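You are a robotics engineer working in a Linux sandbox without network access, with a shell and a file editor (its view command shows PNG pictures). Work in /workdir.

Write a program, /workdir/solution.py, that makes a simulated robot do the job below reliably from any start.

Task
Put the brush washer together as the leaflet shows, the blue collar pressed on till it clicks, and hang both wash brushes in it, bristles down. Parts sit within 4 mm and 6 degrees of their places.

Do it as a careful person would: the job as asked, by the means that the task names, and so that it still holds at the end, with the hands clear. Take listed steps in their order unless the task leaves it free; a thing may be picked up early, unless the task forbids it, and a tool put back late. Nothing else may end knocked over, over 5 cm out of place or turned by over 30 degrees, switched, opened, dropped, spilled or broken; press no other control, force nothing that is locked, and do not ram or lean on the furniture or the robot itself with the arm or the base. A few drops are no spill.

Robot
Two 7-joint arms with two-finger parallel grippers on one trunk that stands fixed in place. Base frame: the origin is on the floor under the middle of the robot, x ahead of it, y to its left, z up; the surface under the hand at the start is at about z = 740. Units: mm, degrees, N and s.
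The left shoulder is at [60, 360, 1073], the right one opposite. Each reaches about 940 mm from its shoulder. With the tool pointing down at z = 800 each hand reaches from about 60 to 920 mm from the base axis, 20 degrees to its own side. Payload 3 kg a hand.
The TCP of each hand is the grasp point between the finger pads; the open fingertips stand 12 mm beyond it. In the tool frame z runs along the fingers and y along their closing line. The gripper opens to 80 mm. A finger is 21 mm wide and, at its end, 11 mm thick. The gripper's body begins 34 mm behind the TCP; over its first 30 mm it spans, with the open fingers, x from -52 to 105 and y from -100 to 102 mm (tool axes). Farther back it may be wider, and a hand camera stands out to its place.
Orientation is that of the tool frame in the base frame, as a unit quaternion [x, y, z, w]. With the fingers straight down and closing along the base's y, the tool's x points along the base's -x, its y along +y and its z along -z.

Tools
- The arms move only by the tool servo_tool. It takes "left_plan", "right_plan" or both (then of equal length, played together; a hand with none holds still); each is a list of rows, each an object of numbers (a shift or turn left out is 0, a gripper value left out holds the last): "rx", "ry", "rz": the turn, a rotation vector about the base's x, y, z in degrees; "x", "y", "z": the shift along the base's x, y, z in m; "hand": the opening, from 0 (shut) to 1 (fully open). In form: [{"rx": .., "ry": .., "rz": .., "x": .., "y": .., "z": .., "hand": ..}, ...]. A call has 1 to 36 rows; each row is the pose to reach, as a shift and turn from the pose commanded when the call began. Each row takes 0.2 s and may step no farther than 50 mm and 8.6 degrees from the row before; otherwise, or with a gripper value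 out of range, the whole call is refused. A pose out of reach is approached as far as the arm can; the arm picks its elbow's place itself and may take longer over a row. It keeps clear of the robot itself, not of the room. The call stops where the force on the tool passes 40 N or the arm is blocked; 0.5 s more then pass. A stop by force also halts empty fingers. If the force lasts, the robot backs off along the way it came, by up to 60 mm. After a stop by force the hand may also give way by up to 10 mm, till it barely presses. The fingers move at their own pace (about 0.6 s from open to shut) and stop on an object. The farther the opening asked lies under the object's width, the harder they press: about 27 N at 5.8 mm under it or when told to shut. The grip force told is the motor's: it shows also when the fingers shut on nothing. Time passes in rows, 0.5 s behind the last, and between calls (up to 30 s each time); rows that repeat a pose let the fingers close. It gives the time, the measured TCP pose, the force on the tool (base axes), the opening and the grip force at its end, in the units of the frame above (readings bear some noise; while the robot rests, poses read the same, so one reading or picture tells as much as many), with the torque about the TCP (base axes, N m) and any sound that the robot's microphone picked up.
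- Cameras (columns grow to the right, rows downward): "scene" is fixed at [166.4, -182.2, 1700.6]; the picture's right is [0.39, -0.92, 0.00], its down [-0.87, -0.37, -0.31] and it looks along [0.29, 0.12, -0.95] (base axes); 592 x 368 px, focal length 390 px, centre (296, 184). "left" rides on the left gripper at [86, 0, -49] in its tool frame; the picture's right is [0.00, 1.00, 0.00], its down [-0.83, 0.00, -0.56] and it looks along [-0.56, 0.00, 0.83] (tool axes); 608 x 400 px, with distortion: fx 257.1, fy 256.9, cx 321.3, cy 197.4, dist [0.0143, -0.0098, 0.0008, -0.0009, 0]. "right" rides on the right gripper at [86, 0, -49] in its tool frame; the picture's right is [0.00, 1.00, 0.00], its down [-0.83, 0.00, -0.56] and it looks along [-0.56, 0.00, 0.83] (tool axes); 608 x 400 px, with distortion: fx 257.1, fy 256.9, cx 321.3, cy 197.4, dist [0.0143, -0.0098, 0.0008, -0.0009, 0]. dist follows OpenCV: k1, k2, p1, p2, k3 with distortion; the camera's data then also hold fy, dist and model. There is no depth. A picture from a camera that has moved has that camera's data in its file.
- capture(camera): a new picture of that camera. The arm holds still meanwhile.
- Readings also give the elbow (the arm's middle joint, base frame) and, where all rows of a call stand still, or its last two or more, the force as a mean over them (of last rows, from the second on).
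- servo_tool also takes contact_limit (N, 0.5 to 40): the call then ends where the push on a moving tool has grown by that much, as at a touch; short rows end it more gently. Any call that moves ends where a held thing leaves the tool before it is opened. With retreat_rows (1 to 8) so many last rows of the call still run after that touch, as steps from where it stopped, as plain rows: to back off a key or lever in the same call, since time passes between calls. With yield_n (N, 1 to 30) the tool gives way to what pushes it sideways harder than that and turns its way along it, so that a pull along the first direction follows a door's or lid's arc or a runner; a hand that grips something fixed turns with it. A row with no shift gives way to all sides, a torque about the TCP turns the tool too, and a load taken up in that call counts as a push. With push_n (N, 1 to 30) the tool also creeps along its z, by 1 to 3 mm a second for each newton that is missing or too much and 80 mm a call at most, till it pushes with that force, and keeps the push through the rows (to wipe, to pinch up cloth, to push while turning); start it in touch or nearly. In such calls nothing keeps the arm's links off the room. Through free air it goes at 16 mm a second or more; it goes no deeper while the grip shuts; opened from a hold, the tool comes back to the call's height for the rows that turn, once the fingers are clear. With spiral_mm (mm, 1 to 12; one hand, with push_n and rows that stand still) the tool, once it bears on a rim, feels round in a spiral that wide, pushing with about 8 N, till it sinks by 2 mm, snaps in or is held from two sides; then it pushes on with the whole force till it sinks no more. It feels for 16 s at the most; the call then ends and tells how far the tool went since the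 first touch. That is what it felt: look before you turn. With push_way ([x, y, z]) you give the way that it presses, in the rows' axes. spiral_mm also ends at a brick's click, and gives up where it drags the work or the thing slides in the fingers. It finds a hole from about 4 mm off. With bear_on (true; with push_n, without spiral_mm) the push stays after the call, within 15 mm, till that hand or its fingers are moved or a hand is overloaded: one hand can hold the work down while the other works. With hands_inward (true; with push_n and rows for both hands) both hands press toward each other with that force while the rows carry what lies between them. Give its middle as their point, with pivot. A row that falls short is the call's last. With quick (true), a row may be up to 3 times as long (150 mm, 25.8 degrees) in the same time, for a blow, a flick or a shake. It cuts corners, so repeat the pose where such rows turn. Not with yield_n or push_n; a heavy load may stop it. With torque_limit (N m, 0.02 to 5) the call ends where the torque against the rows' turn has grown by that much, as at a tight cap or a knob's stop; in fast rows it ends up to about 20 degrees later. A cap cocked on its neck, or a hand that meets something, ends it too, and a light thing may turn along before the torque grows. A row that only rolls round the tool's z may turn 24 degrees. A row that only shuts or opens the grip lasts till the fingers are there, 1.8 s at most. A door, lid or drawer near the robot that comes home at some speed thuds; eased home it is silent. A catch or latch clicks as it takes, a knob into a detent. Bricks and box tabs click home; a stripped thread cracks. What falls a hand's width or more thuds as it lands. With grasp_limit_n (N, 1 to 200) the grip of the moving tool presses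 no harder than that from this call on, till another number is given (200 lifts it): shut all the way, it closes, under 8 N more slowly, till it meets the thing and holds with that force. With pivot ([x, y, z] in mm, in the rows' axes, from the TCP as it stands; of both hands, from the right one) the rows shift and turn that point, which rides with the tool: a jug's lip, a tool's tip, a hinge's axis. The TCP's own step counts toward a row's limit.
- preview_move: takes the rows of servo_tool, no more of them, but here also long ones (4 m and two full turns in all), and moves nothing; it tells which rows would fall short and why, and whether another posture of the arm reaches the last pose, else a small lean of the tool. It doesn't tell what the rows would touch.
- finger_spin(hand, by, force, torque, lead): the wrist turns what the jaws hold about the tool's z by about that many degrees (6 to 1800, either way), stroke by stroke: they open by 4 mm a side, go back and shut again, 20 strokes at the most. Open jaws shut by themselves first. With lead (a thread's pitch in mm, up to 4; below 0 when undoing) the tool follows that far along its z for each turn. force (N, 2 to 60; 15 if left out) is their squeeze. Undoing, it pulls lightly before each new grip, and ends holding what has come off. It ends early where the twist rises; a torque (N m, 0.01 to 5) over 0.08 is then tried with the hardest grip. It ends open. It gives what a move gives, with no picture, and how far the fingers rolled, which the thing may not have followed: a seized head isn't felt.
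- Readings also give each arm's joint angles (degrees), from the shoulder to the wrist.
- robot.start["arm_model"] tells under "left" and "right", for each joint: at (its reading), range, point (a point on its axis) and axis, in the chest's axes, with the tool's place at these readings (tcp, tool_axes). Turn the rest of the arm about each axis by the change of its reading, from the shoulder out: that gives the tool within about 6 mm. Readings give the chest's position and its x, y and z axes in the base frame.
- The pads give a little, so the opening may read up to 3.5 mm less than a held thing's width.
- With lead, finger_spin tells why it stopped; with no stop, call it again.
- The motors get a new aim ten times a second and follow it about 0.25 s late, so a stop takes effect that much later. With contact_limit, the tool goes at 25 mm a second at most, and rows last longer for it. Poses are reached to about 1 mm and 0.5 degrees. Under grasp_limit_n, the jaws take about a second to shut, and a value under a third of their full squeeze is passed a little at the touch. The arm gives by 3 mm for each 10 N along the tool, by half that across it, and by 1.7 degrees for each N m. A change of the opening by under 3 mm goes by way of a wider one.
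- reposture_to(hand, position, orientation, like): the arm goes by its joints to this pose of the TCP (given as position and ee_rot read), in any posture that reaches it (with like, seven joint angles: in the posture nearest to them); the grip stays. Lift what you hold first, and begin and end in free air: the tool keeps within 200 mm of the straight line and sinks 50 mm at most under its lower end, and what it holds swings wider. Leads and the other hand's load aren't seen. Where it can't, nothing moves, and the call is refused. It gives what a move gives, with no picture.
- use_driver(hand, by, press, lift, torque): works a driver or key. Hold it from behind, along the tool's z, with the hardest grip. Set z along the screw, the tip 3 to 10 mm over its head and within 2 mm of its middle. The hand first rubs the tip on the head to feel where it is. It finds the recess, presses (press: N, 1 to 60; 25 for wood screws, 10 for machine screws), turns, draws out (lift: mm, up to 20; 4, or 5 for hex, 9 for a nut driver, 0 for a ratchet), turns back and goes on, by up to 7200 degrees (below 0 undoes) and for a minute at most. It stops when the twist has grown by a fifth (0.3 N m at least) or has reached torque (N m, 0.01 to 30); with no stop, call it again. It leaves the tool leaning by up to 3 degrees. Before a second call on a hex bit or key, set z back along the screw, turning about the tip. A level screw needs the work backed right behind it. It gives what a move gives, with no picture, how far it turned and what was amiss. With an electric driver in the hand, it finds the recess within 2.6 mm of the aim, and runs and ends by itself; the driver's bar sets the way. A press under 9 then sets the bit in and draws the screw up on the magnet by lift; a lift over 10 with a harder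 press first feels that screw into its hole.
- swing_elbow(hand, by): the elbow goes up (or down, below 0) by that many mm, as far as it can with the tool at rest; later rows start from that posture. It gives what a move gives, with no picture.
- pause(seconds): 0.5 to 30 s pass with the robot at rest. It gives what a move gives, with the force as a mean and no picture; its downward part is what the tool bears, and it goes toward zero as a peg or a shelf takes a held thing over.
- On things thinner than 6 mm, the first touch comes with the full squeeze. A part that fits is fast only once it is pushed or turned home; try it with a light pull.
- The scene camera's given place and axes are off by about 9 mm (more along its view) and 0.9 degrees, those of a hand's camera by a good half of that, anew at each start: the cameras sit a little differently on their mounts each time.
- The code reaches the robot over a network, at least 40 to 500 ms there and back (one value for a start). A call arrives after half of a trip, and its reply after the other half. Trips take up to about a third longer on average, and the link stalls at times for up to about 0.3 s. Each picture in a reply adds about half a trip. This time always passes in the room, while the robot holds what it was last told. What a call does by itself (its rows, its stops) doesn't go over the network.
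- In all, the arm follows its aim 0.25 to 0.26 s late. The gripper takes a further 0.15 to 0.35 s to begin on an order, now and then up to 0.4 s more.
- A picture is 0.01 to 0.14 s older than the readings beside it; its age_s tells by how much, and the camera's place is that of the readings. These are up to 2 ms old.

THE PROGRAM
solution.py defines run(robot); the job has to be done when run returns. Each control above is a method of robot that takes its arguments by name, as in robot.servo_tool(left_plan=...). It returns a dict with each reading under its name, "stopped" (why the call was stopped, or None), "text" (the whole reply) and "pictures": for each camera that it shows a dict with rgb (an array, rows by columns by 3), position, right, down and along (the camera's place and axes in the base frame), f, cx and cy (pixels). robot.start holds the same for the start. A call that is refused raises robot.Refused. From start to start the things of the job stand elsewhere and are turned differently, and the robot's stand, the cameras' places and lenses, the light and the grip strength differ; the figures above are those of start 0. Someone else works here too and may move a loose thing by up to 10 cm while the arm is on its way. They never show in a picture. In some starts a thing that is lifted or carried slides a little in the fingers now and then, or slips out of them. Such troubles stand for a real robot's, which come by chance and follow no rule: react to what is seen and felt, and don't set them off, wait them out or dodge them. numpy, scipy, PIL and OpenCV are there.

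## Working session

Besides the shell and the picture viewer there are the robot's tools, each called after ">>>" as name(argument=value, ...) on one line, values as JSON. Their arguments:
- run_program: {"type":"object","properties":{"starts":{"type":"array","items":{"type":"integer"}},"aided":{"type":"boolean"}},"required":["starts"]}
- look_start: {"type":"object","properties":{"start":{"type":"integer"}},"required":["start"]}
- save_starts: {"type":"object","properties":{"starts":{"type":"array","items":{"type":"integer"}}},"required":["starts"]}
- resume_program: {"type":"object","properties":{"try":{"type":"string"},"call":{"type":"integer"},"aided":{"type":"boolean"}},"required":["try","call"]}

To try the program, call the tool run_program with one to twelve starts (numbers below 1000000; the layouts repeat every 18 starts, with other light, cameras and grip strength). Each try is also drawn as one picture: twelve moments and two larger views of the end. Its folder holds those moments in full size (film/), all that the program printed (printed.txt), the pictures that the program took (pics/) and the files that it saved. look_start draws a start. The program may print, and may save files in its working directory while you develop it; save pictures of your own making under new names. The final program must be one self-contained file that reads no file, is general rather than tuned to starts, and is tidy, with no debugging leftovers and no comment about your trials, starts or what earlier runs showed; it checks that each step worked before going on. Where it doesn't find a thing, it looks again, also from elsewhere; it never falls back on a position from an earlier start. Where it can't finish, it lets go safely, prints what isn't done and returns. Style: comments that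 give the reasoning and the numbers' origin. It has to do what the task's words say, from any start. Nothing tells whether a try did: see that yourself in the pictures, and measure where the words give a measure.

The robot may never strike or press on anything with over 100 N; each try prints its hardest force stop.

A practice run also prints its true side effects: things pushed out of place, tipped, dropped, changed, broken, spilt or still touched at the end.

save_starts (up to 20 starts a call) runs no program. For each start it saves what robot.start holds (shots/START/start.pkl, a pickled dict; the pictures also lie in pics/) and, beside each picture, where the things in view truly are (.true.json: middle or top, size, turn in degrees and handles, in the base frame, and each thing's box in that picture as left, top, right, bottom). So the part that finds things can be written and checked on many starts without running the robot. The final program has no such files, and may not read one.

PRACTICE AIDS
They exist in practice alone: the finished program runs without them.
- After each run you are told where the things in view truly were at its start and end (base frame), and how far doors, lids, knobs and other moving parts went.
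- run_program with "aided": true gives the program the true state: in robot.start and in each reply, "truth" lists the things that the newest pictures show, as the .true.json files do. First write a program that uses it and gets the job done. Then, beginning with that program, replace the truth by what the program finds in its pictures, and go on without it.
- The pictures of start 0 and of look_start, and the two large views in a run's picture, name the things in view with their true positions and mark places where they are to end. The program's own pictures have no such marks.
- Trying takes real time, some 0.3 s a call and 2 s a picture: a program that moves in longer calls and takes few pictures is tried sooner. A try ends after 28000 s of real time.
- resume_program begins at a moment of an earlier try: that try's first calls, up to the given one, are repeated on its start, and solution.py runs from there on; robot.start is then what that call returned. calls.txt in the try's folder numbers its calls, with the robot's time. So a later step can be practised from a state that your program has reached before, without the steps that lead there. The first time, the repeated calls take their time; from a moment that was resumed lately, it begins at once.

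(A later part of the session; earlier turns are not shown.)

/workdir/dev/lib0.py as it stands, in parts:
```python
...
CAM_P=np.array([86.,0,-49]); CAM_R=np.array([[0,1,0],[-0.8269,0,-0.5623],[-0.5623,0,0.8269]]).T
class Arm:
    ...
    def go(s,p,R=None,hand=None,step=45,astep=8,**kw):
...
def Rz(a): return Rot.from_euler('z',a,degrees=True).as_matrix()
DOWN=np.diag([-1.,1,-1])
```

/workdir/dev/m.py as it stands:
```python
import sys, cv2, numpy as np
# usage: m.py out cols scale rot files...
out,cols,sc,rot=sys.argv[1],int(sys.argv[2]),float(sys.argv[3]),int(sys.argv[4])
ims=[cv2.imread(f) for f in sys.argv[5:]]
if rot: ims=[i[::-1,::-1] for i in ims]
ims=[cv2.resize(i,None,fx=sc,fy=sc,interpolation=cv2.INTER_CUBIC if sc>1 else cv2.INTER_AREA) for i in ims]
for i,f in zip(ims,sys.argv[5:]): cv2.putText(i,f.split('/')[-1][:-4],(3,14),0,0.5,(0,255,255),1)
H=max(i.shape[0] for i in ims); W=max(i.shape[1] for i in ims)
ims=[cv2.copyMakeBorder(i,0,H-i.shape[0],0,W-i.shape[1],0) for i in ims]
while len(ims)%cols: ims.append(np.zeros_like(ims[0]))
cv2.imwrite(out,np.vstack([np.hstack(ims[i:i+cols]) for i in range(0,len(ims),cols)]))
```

View /workdir/dev/v.png

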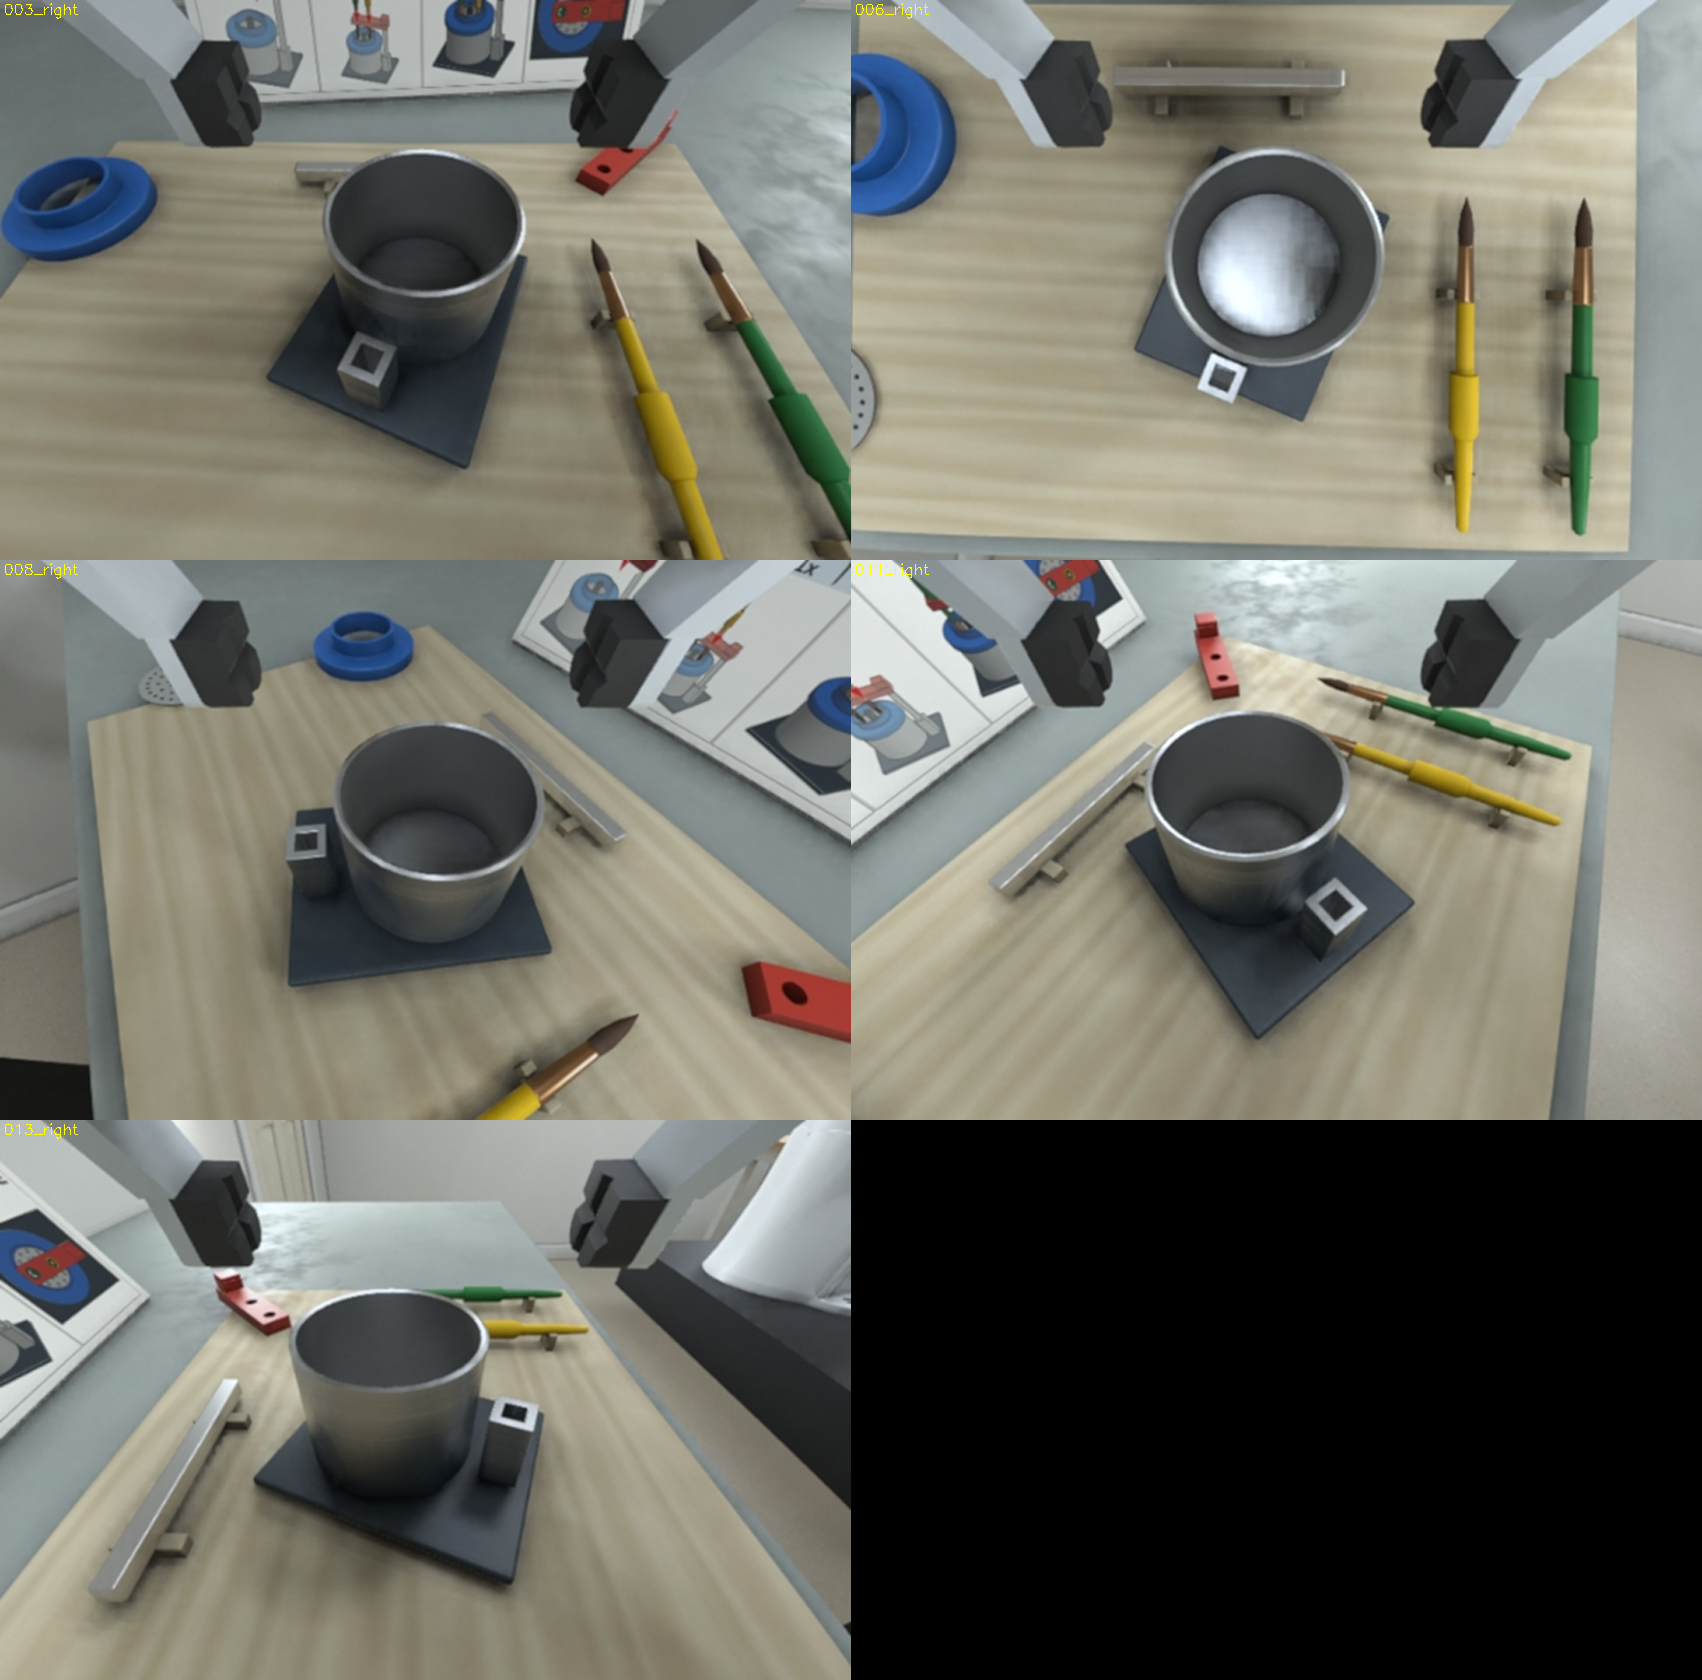

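View /workdir/dev/v2.png

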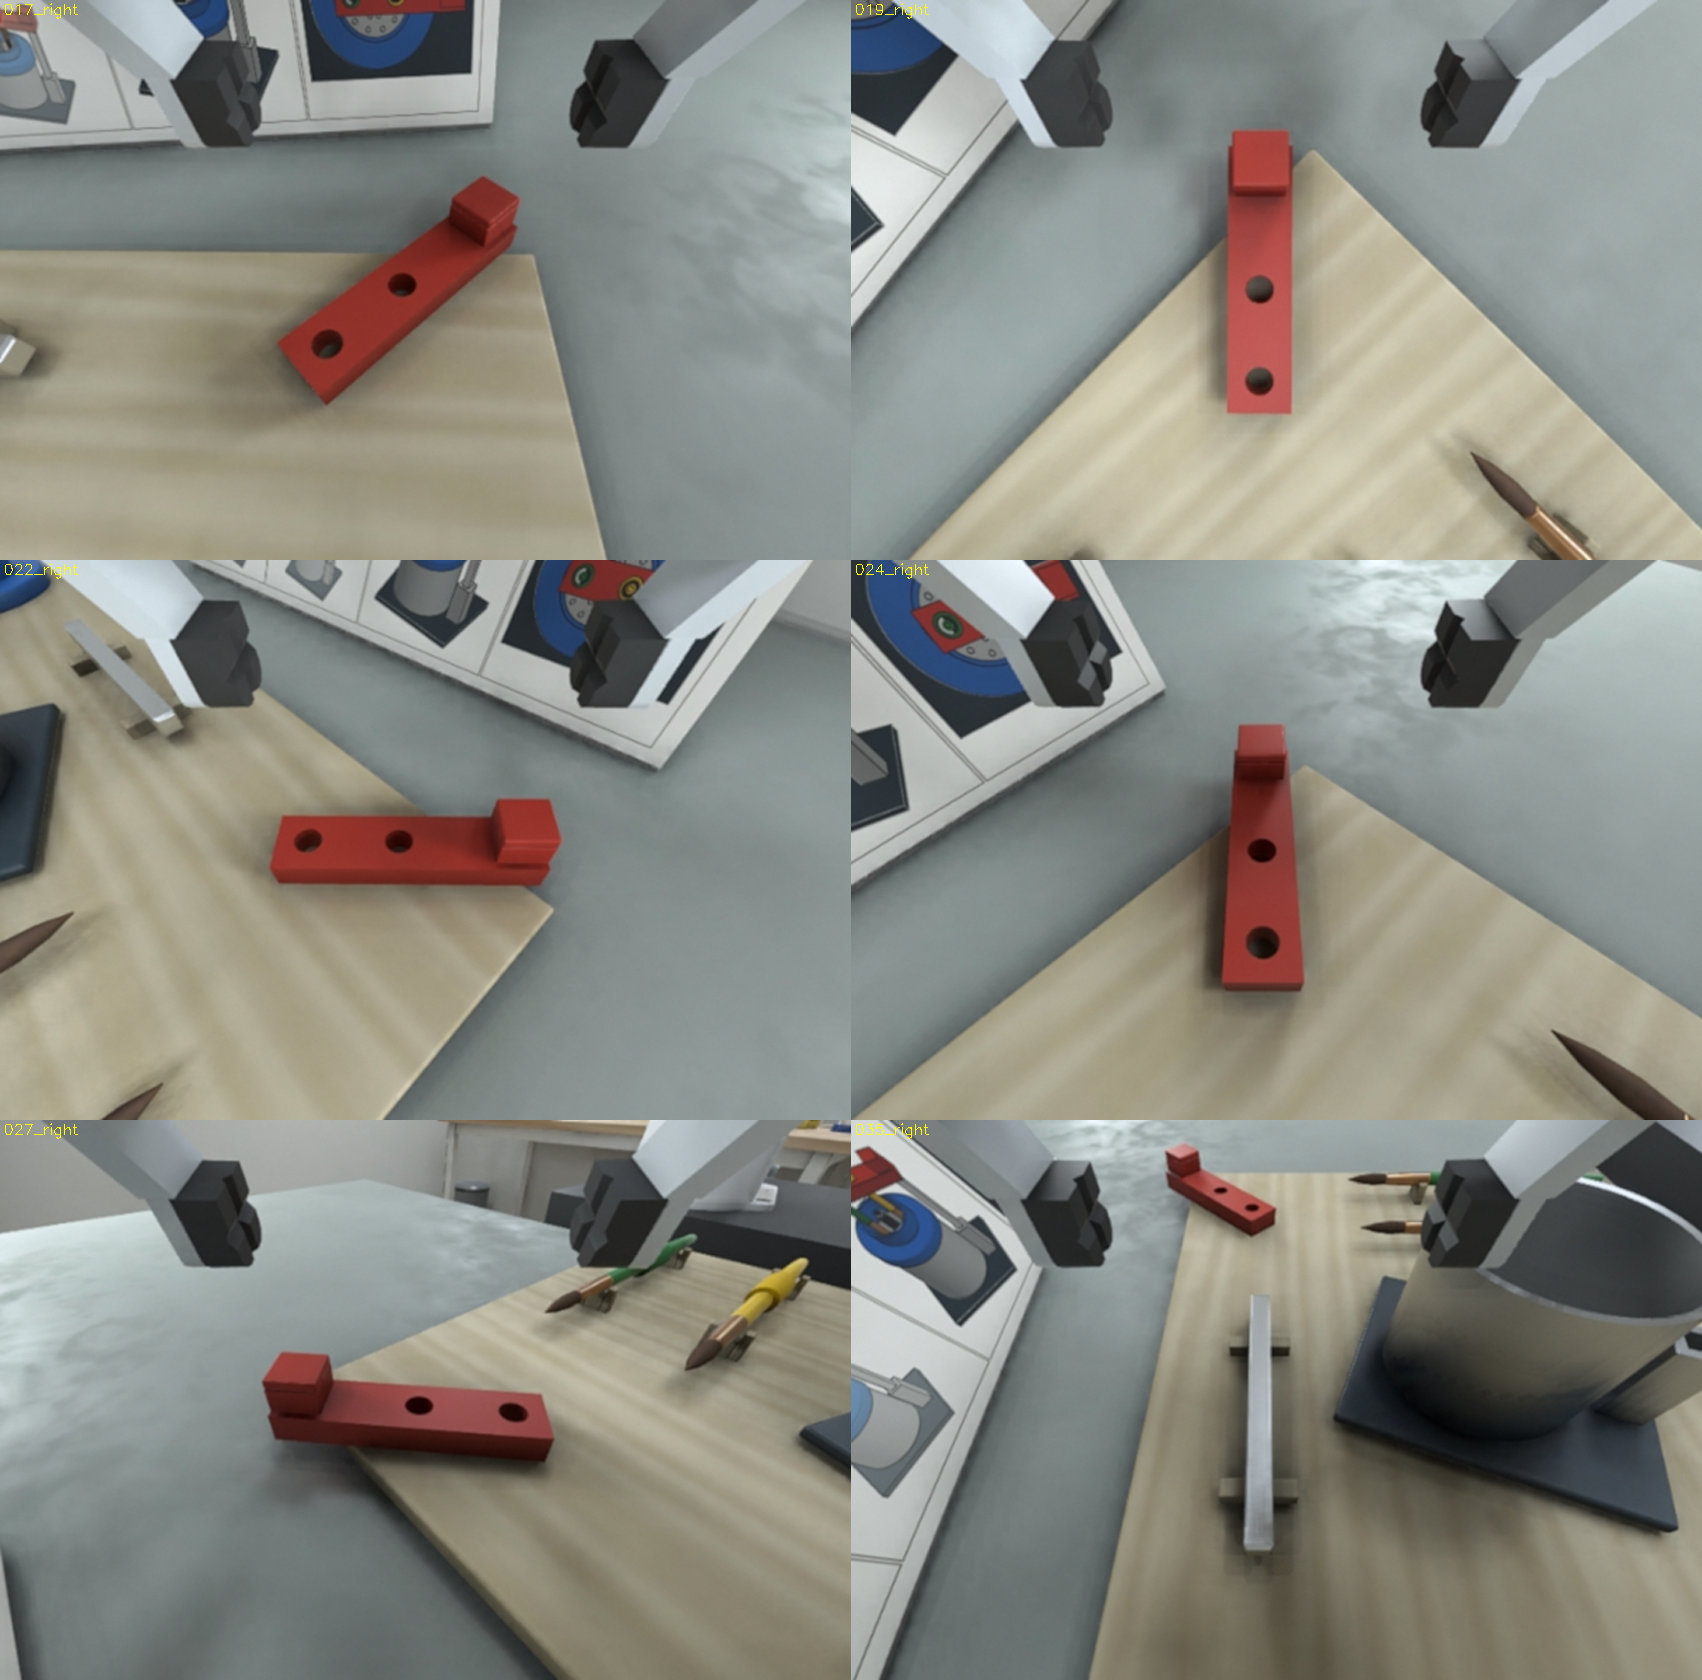

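View /workdir/dev/v3.png

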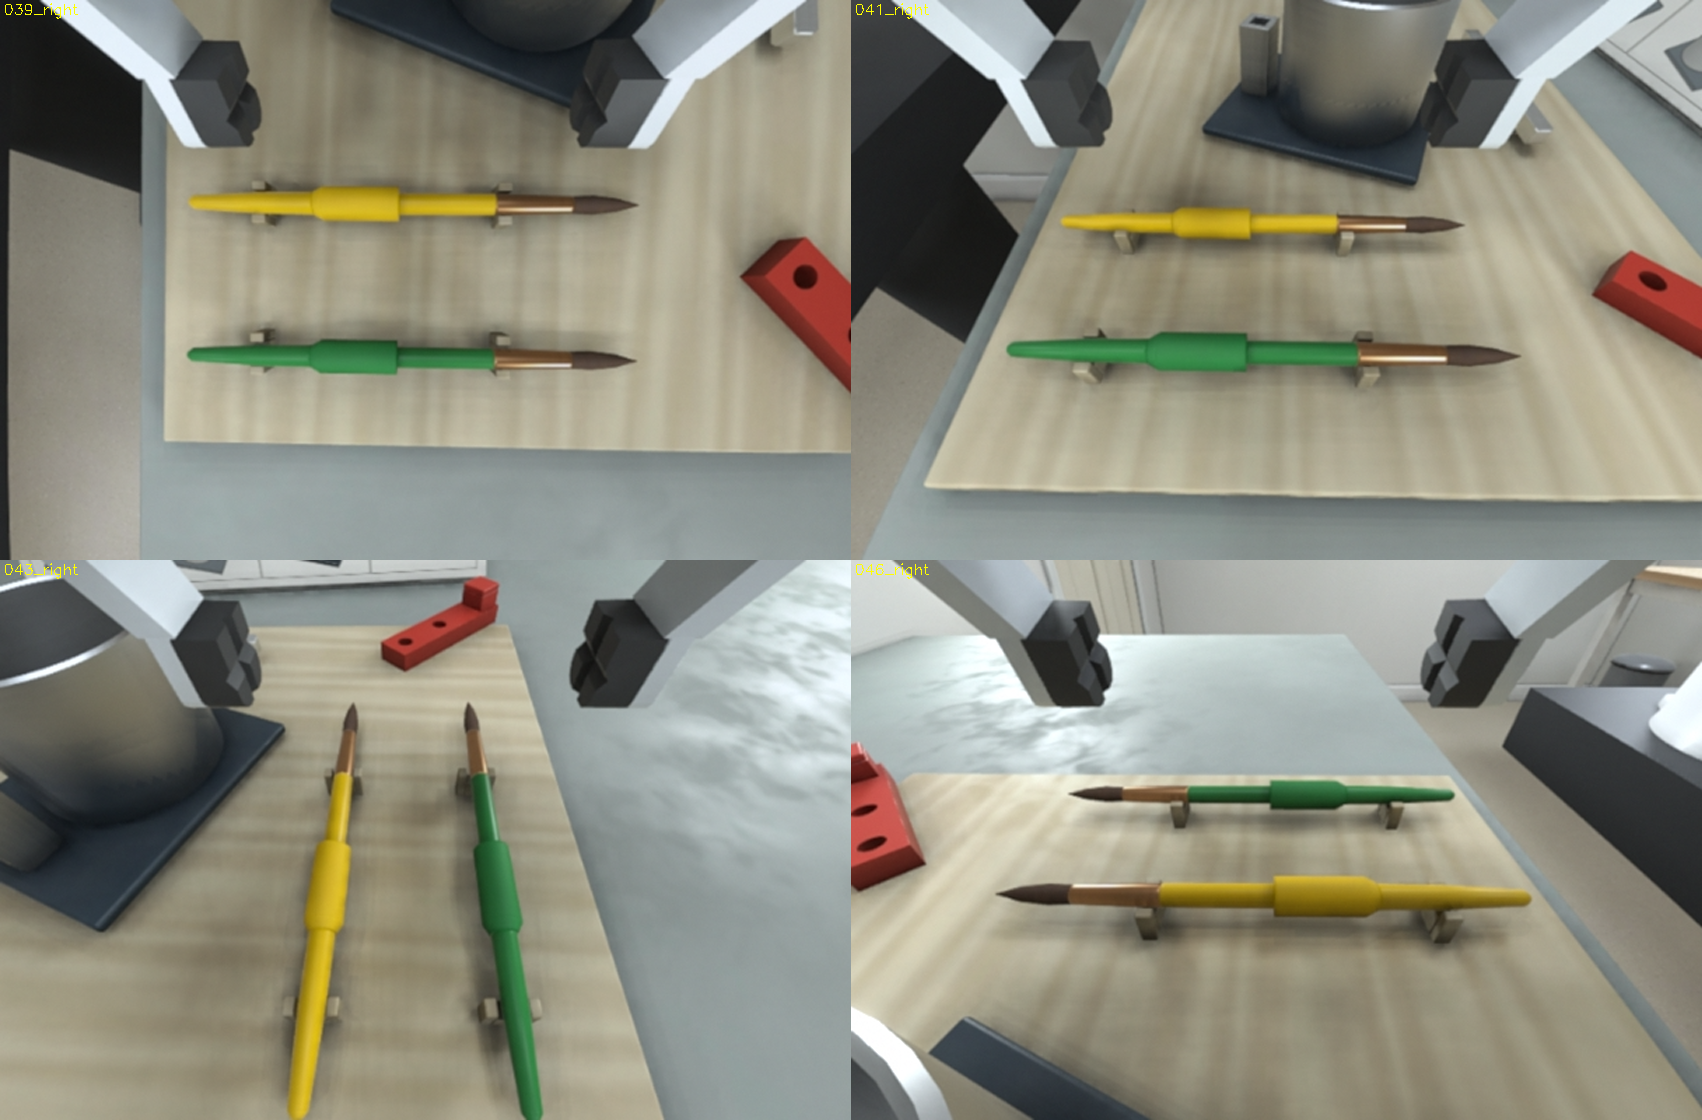

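View /workdir/dev/v4.png

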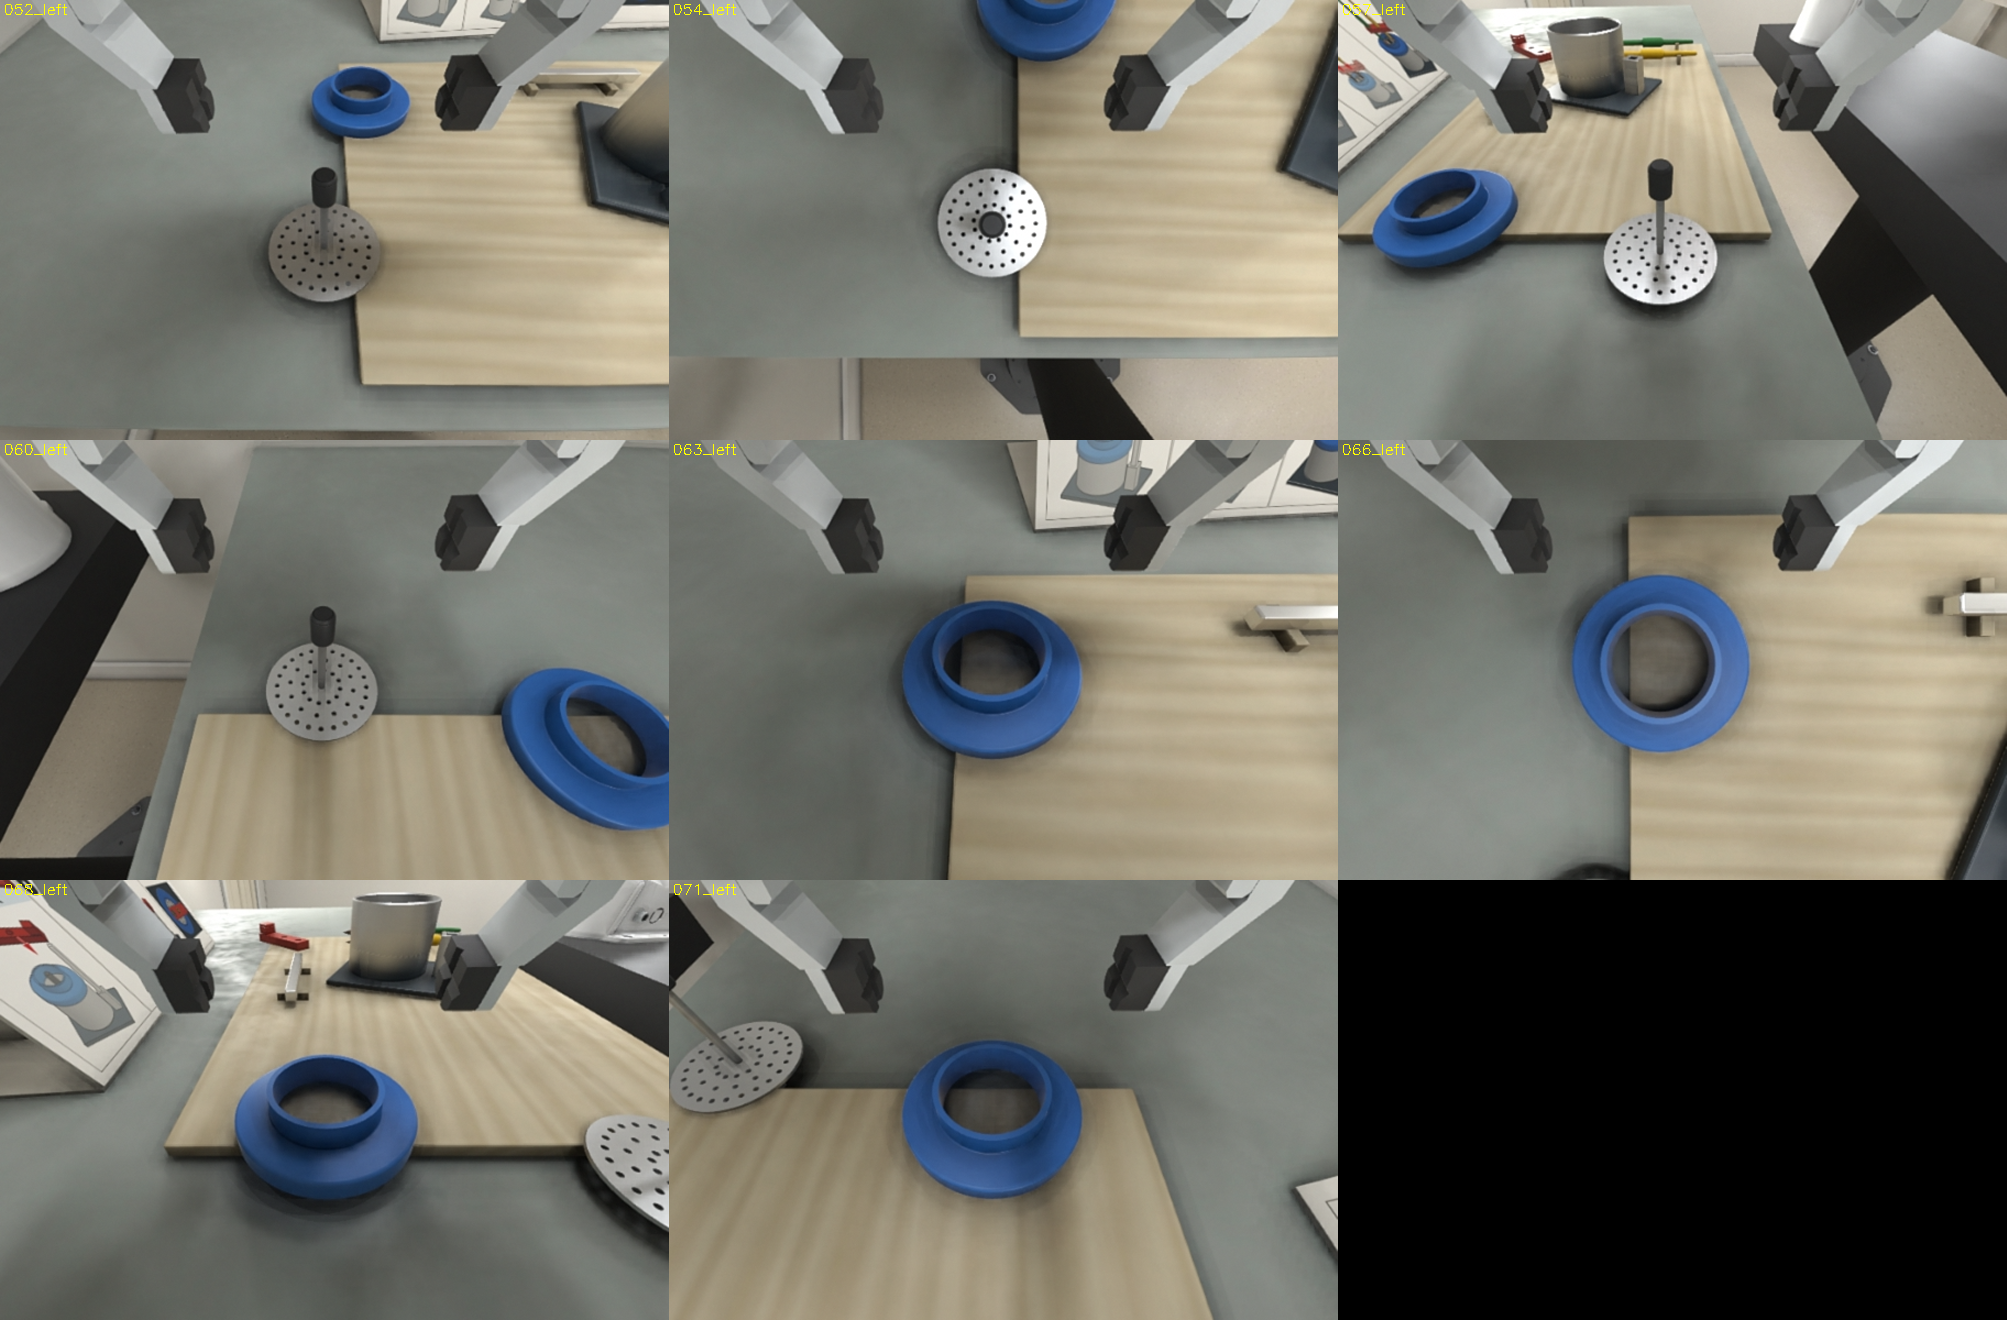

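View /workdir/runs/004_start0/film.png

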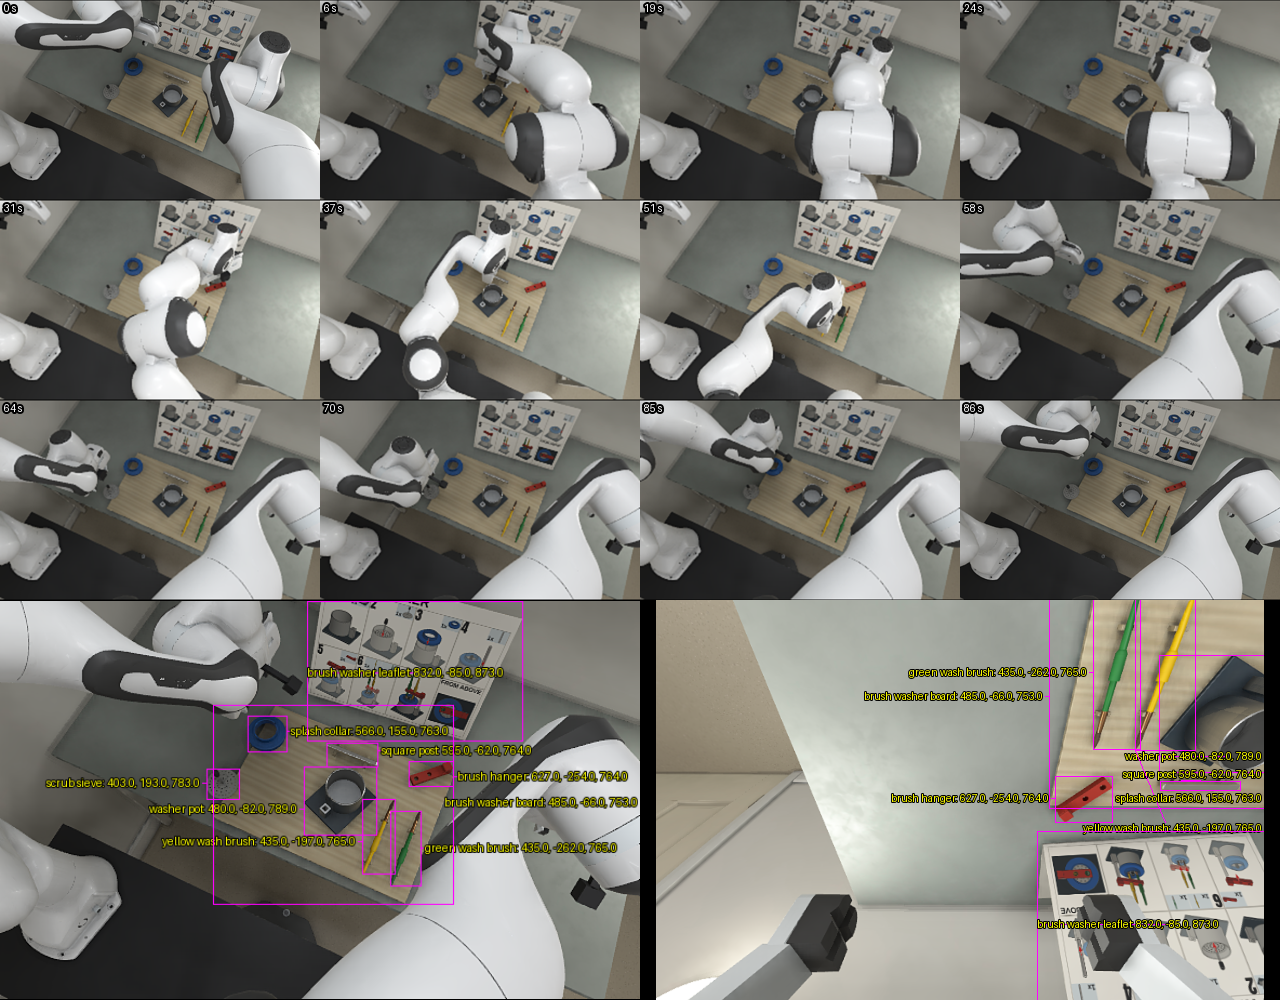

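```bash
cd /workdir; cat dev/lib0.py - > solution.py <<'E'
def run(robot):
    L=Arm(robot,'left'); R=Arm(robot,'right')
    L.go([480,200,1080]); 
    R.go([480,-250,1000],Rz(90)@DOWN)
    Rm=Rz(90)@Rot.from_euler('y',-50,degrees=True).as_matrix()@DOWN
    R.go([480,-200,1080],Rm)
    cam=R.cp+R.cR@CAM_P; print(cam,R.cR@CAM_R)
    for y,hand,p in [(0,1,[480,60,1000]),(90,1,[480,40,1000]),(90,0.2,[480,40,1000]),(0,0.2,[480,40,1000]),(-60,0.6,[480,40,1000]),(-90,1,[480,100,1000]),(0,1,[480,-40,990])]:
        L.go(p,Rz(y)@DOWN,hand=hand); robot.pause(seconds=1)
        d=robot.capture(camera='right'); print(L.d['left_position'],L.d['left_ee_rot'])
    L.go([480,200,1080]); 
    for i in range(3):
        d=robot.pause(seconds=0.5); print(d['left_position'],d['left_ee_rot'],d['right_position'],d['right_ee_rot'])
        p=robot.capture(camera='left')['pictures']['left']; print(p['position'],p['right'],p['along'])
    print(d['text'])
    d=robot.preview_move(left_plan=[dict(x=0.2,rz=90),dict(x=0.6,rz=90)]); print(d)
    d=robot.reposture_to(hand='left',position=[450,300,1050],orientation=[0,1,0,0],like=[0,-20,0,140,0,60,0]); print(d)
E
```

```text
(no output)
```

>>> run_program(starts=[0])

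```text
start 0: the program ran to its end; ended at 47 s after 33 calls; force stops 0; side effects: none; picture: runs/005_start0/film.png
truly, at the start (base frame, mm): washer pot middle [480.0, -82.0, 789.0], turned 158.0 degrees; scrub sieve middle [403.0, 193.0, 783.0], turned -23.0 degrees; square post middle [595.0, -62.0, 764.0], turned 101.0 degrees; brush hanger middle [627.0, -254.0, 764.0], turned -46.0 degrees; green wash brush middle [435.0, -262.0, 765.0], turned -90.0 degrees; yellow wash brush middle [435.0, -197.0, 765.0], turned -90.0 degrees; splash collar middle [566.0, 155.0, 763.0], turned -107.0 degrees; brush washer board middle [485.0, -66.0, 753.0], turned -90.0 degrees; brush washer leaflet middle [832.0, -85.0, 873.0], turned -85.0 degrees
truly, at the end (base frame, mm): washer pot middle [480.0, -82.0, 789.0], turned 158.0 degrees; scrub sieve middle [403.0, 193.0, 783.0], turned -23.0 degrees; square post middle [595.0, -62.0, 764.0], turned 101.0 degrees; brush hanger middle [627.0, -254.0, 764.0], turned -46.0 degrees; green wash brush middle [435.0, -262.0, 765.0], turned -90.0 degrees; yellow wash brush middle [435.0, -197.0, 765.0], turned -90.0 degrees; splash collar middle [566.0, 155.0, 763.0], turned -107.0 degrees; brush washer board middle [485.0, -66.0, 753.0], turned -90.0 degrees; brush washer leaflet middle [832.0, -85.0, 873.0], turned -85.0 degrees
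.02, -0.06, -0.4]
left_torque: [0.02, -0.03, 0.01]
left_finger_gap: 79.6
left_grasp_force: 0.1
left_joint angles: [142.1, 29.8, -126.8, 134.8, 25.4, 66.6, 0.4]
left_elbow: [10.9, 238.9, 1371.1]
right_position: [480.3, -199.7, 1079.3]
right_ee_rot: [0.642, -0.641, -0.298, -0.298]
right_force: [0.3, 0.2, 0.0]
right_mean force: [-0.19, -0.03, 0.12]
right_torque: [0.01, 0.01, -0.01]
right_finger_gap: 79.8
right_grasp_force: 0.1
right_joint angles: [26.1, -19.2, -19.8, 144.1, 52.0, 59.8, -113.2]
right_elbow: [45.2, -400.0, 1398.6]
chest position: [0.1, -0.0, 1072.9]
chest axes: [[1.0, 0.0, 0.0], [0.0, 1.0, 0.0], [0.0, 0.0, 1.0]]
{'stopped': None, 'text': 'left hand would fall short: row 2 (row 2: the arm is stretched; short by 264.0 mm and 0.0 degrees; no clear posture reaches the last pose from here)', 'left hand would fall short': 'row 2 (row 2: the arm is stretched; short by 264.0 mm and 0.0 degrees; no clear posture reaches the last pose from here)', 'pictures': {}}
{'stopped': None, 'text': 'clock: 47.0\nleft_position: [449.7, 300.3, 1050.6]\nleft_ee_rot: [0.002, 1.0, 0.001, 0.002]\nleft_force: [0.3, 0.8, 0.2]\nleft_torque: [0.0, 0.01, 0.0]\nleft_finger_gap: 79.6\nleft_grasp_force: 0.1\nleft_joint angles: [4.7, -25.7, 3.9, 148.1, 1.9, 57.4, 7.0]\nleft_elbow: [-4.2, 361.2, 1395.1]\nright_position: [480.2, -199.8, 1079.4]\nright_ee_rot: [0.642, -0.641, -0.297, -0.298]\nright_force: [0.6, -0.1, -0.7]\nright_torque: [0.01, 0.0, -0.02]\nright_finger_gap: 79.8\nright_grasp_force: 0.1\nright_joint angles: [26.0, -19.2, -19.8, 144.1, 52.0, 59.8, -113.2]\nright_elbow: [45.2, -400.0, 1398.6]\nchest position: [-0.0, 0.1, 1072.9]\nchest axes: [[1.0, 0.0, 0.0001], [0.0, 1.0, -0.0001], [-0.0001, 0.0001, 1.0]]', 'clock': 47.0, 'left_position': [449.7, 300.3, 1050.6], 'left_ee_rot': [0.002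, 1.0, 0.001, 0.002], 'left_force': [0.3, 0.8, 0.2], 'left_torque': [0.0, 0.01, 0.0], 'left_finger_gap': 79.6, 'left_grasp_force': 0.1, 'left_joint angles': [4.7, -25.7, 3.9, 148.1, 1.9, 57.4, 7.0], 'left_elbow': [-4.2, 361.2, 1395.1], 'right_position': [480.2, -199.8, 1079.4], 'right_ee_rot': [0.642, -0.641, -0.297, -0.298], 'right_force': [0.6, -0.1, -0.7], 'right_torque': [0.01, 0.0, -0.02], 'right_finger_gap': 79.8, 'right_grasp_force': 0.1, 'right_joint angles': [26.0, -19.2, -19.8, 144.1, 52.0, 59.8, -113.2], 'right_elbow': [45.2, -400.0, 1398.6], 'chest position': [-0.0, 0.1, 1072.9], 'chest axes': [[1.0, 0.0, 0.0001], [0.0, 1.0, -0.0001], [-0.0001, 0.0001, 1.0]], 'pictures': {}}
```

```bash
cd /workdir; head -c 2500 runs/005_start0/printed.txt; python3 dev/m.py dev/v.png 3 1.1 1 $(ls runs/005_start0/pics/*right.png | tail -n +2)
```

```text
[ 480.         -292.81591215 1045.61677077] [[-1.00000000e+00  2.23763861e-17  2.20908097e-16]
 [ 2.22044605e-16  1.00774284e-01  9.94881623e-01]
 [ 0.00000000e+00  9.94881623e-01 -1.00774284e-01]]
go left stopped None err 4.475488800120062 clock: 7.6
left_position: [483.1, 56.9, 999.1]
left_ee_rot: [0.0, 1.0, 0.002, -0.001]
left_force: [-0.1, 0.1, -0.6]
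left_torque: [0.0, 0.01, -0.03]
left_finger_gap: 79.8
left_grasp_force: 0.1
left_joint angles: [23.7, 0.5, 11.9, 129.3, -0.3, 50.5, 35.9]
left_elbow: [128.6, 310.9, 1388.7]
right_posit
[483.1, 56.9, 999.1] [0.0, 1.0, 0.002, -0.001]
go left stopped None err 4.284857057125696 clock: 14.9
left_position: [477.8, 43.4, 1001.4]
left_ee_rot: [0.708, -0.706, 0.002, -0.004]
left_force: [-0.8, -0.2, 0.7]
left_torque: [-0.07, 0.01, -0.01]
left_finger_gap: 79.8
left_grasp_force: 0.0
left_joint angles: [122.1, 40.0, -92.6, 125.7, 45.0, 64.5, 95.9]
left_elbow: [22.0, 145.4, 1318.6]

[477.8, 43.4, 1001.4] [0.708, -0.706, 0.002, -0.004]
[480.1, 39.5, 999.6] [-0.706, 0.708, 0.001, -0.002]
[479.9, 39.4, 999.6] [0.003, 1.0, 0.002, -0.003]
[479.4, 40.1, 999.5] [0.503, 0.864, 0.002, 0.001]
[478.9, 99.8, 998.3] [0.708, 0.707, 0.001, 0.001]
[479.6, -40.9, 989.5] [-0.002, 1.0, 0.003, -0.001]
[479.8, 199.7, 1079.3] [0.001, 1.0, 0.003, -0.001] [480.3, -199.7, 1079.3] [0.642, -0.641, -0.297, -0.298]
[ 393.7  199.1 1127.8] [0.0029 1.     0.0033] [ 0.5604  0.0011 -0.8282]
[479.8, 199.7, 1079.3] [0.001, 1.0, 0.003, -0.001] [480.3, -199.7, 1079.3] [0.642, -0.641, -0.298, -0.298]
[ 393.7  199.1 1127.8] [0.0028 1.     0.0032] [ 0.5603  0.001  -0.8283]
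[479.8, 199.7, 1079.3] [0.001, 1.0, 0.003, -0.001] [480.3, -199.7, 1079.3] [0.642, -0.641, -0.298, -0.298]
[ 393.7  199.1 1127.8] [0.0028 1.     0.0032] [ 0.5603  0.001  -0.8283]
clock: 41.9
left_position: [479.8, 199.7, 1079.3]
left_ee_rot: [0.001, 1.0, 0.003, -0.001]
left_force: [-0.2, 0.6, 0.6]
left_mean force: [0.02, -0.06, -0.4]
left_torque: [0.02, -0.03, 0.01]
left_finger_gap: 79.6
left_grasp_force: 0.1
left_joint angles: [142.1, 29.8, -126.8, 134.8, 25.4, 66.6, 0.4]
left_elbow: [10.9, 238.9, 1371.1]
right_position: [480.3, -199.7, 1079.3]
right_ee_rot: [0.642, -0.641, -0.298, -0.298]
right_force: [0.3, 0.2, 0.0]
right_mean force: [-0.19, -0.03, 0.12]
right_torque: [0.01, 0.01, -0.01]
right_finger_gap: 79.8
right_grasp_force: 0.1
right_joint angles: [26.1, -19.2, -19.8, 144.1, 52.0, 59.8, -113.2]
right_elbow: [45.2, -400.0, 1398.6]
chest position: [0.1, -0.0, 1072.9]
chest axes: [[1.0,
```

View /workdir/dev/v.png

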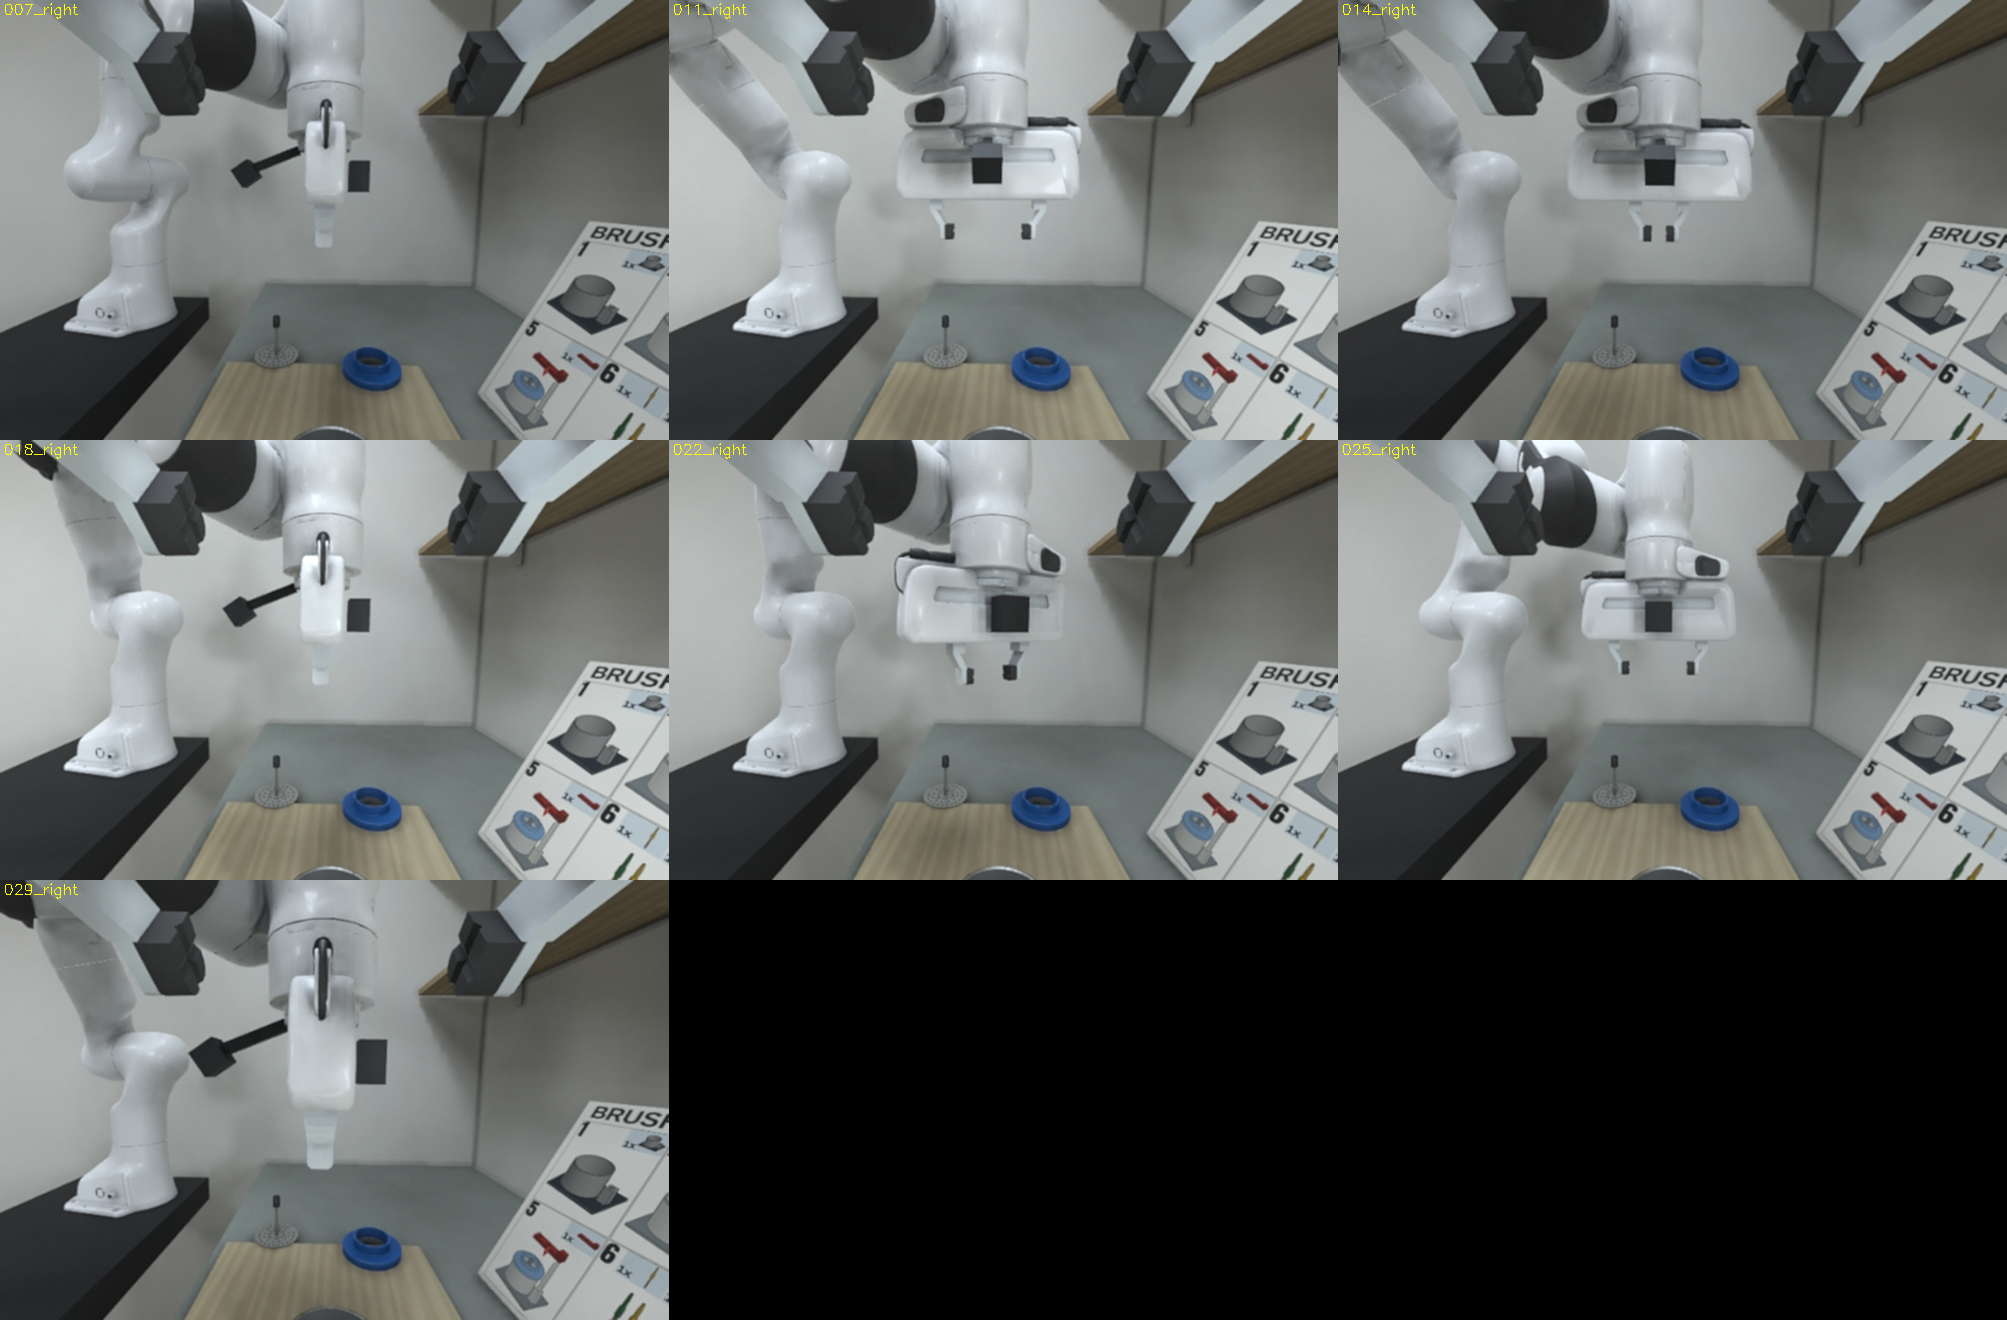

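```bash
cd /workdir; cat > dev/crop.py <<'E'
import sys, cv2, numpy as np
# crop.py out scale cols file:x,y,w,h ...   (coordinates in the unrotated picture; shown rotated by 180)
out,sc,cols=sys.argv[1],float(sys.argv[2]),int(sys.argv[3]); ims=[]
for a in sys.argv[4:]:
    f,b=a.split(':'); x,y,w,h=map(int,b.split(','))
    ims.append(cv2.resize(cv2.imread(f)[y:y+h,x:x+w][::-1,::-1],None,fx=sc,fy=sc,interpolation=cv2.INTER_CUBIC))
H=max(i.shape[0] for i in ims); W=max(i.shape[1] for i in ims)
ims=[cv2.copyMakeBorder(i,0,H-i.shape[0],0,W-i.shape[1],0) for i in ims]
while len(ims)%cols: ims.append(np.zeros_like(ims[0]))
cv2.imwrite(out,np.vstack([np.hstack(ims[i:i+cols]) for i in range(0,len(ims),cols)]))
E
P=runs/004_start0/pics; python3 dev/crop.py dev/v.png 5 3 $P/003_right.png:300,90,100,90 $P/006_right.png:290,90,100,90 $P/011_right.png:210,100,100,90 $P/022_right.png:180,150,100,90 $P/024_right.png:120,280,100,100 $P/052_left.png:270,170,100,90; cat runs/004_start0/pics/003_right.json
```

```text
{"position": [372.7, -81.5, 947.0], "right": [-0.0006, 1.0, -0.0029], "down": [0.8268, 0.0021, 0.5626], "along": [0.5626, -0.002, -0.8268], "f": 257.1, "cx": 321.3, "cy": 197.4, "fy": 256.9, "dist": [0.0143, -0.0098, 0.0008, -0.0009, 0], "model": "radial", "age_s": 0.043}
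```

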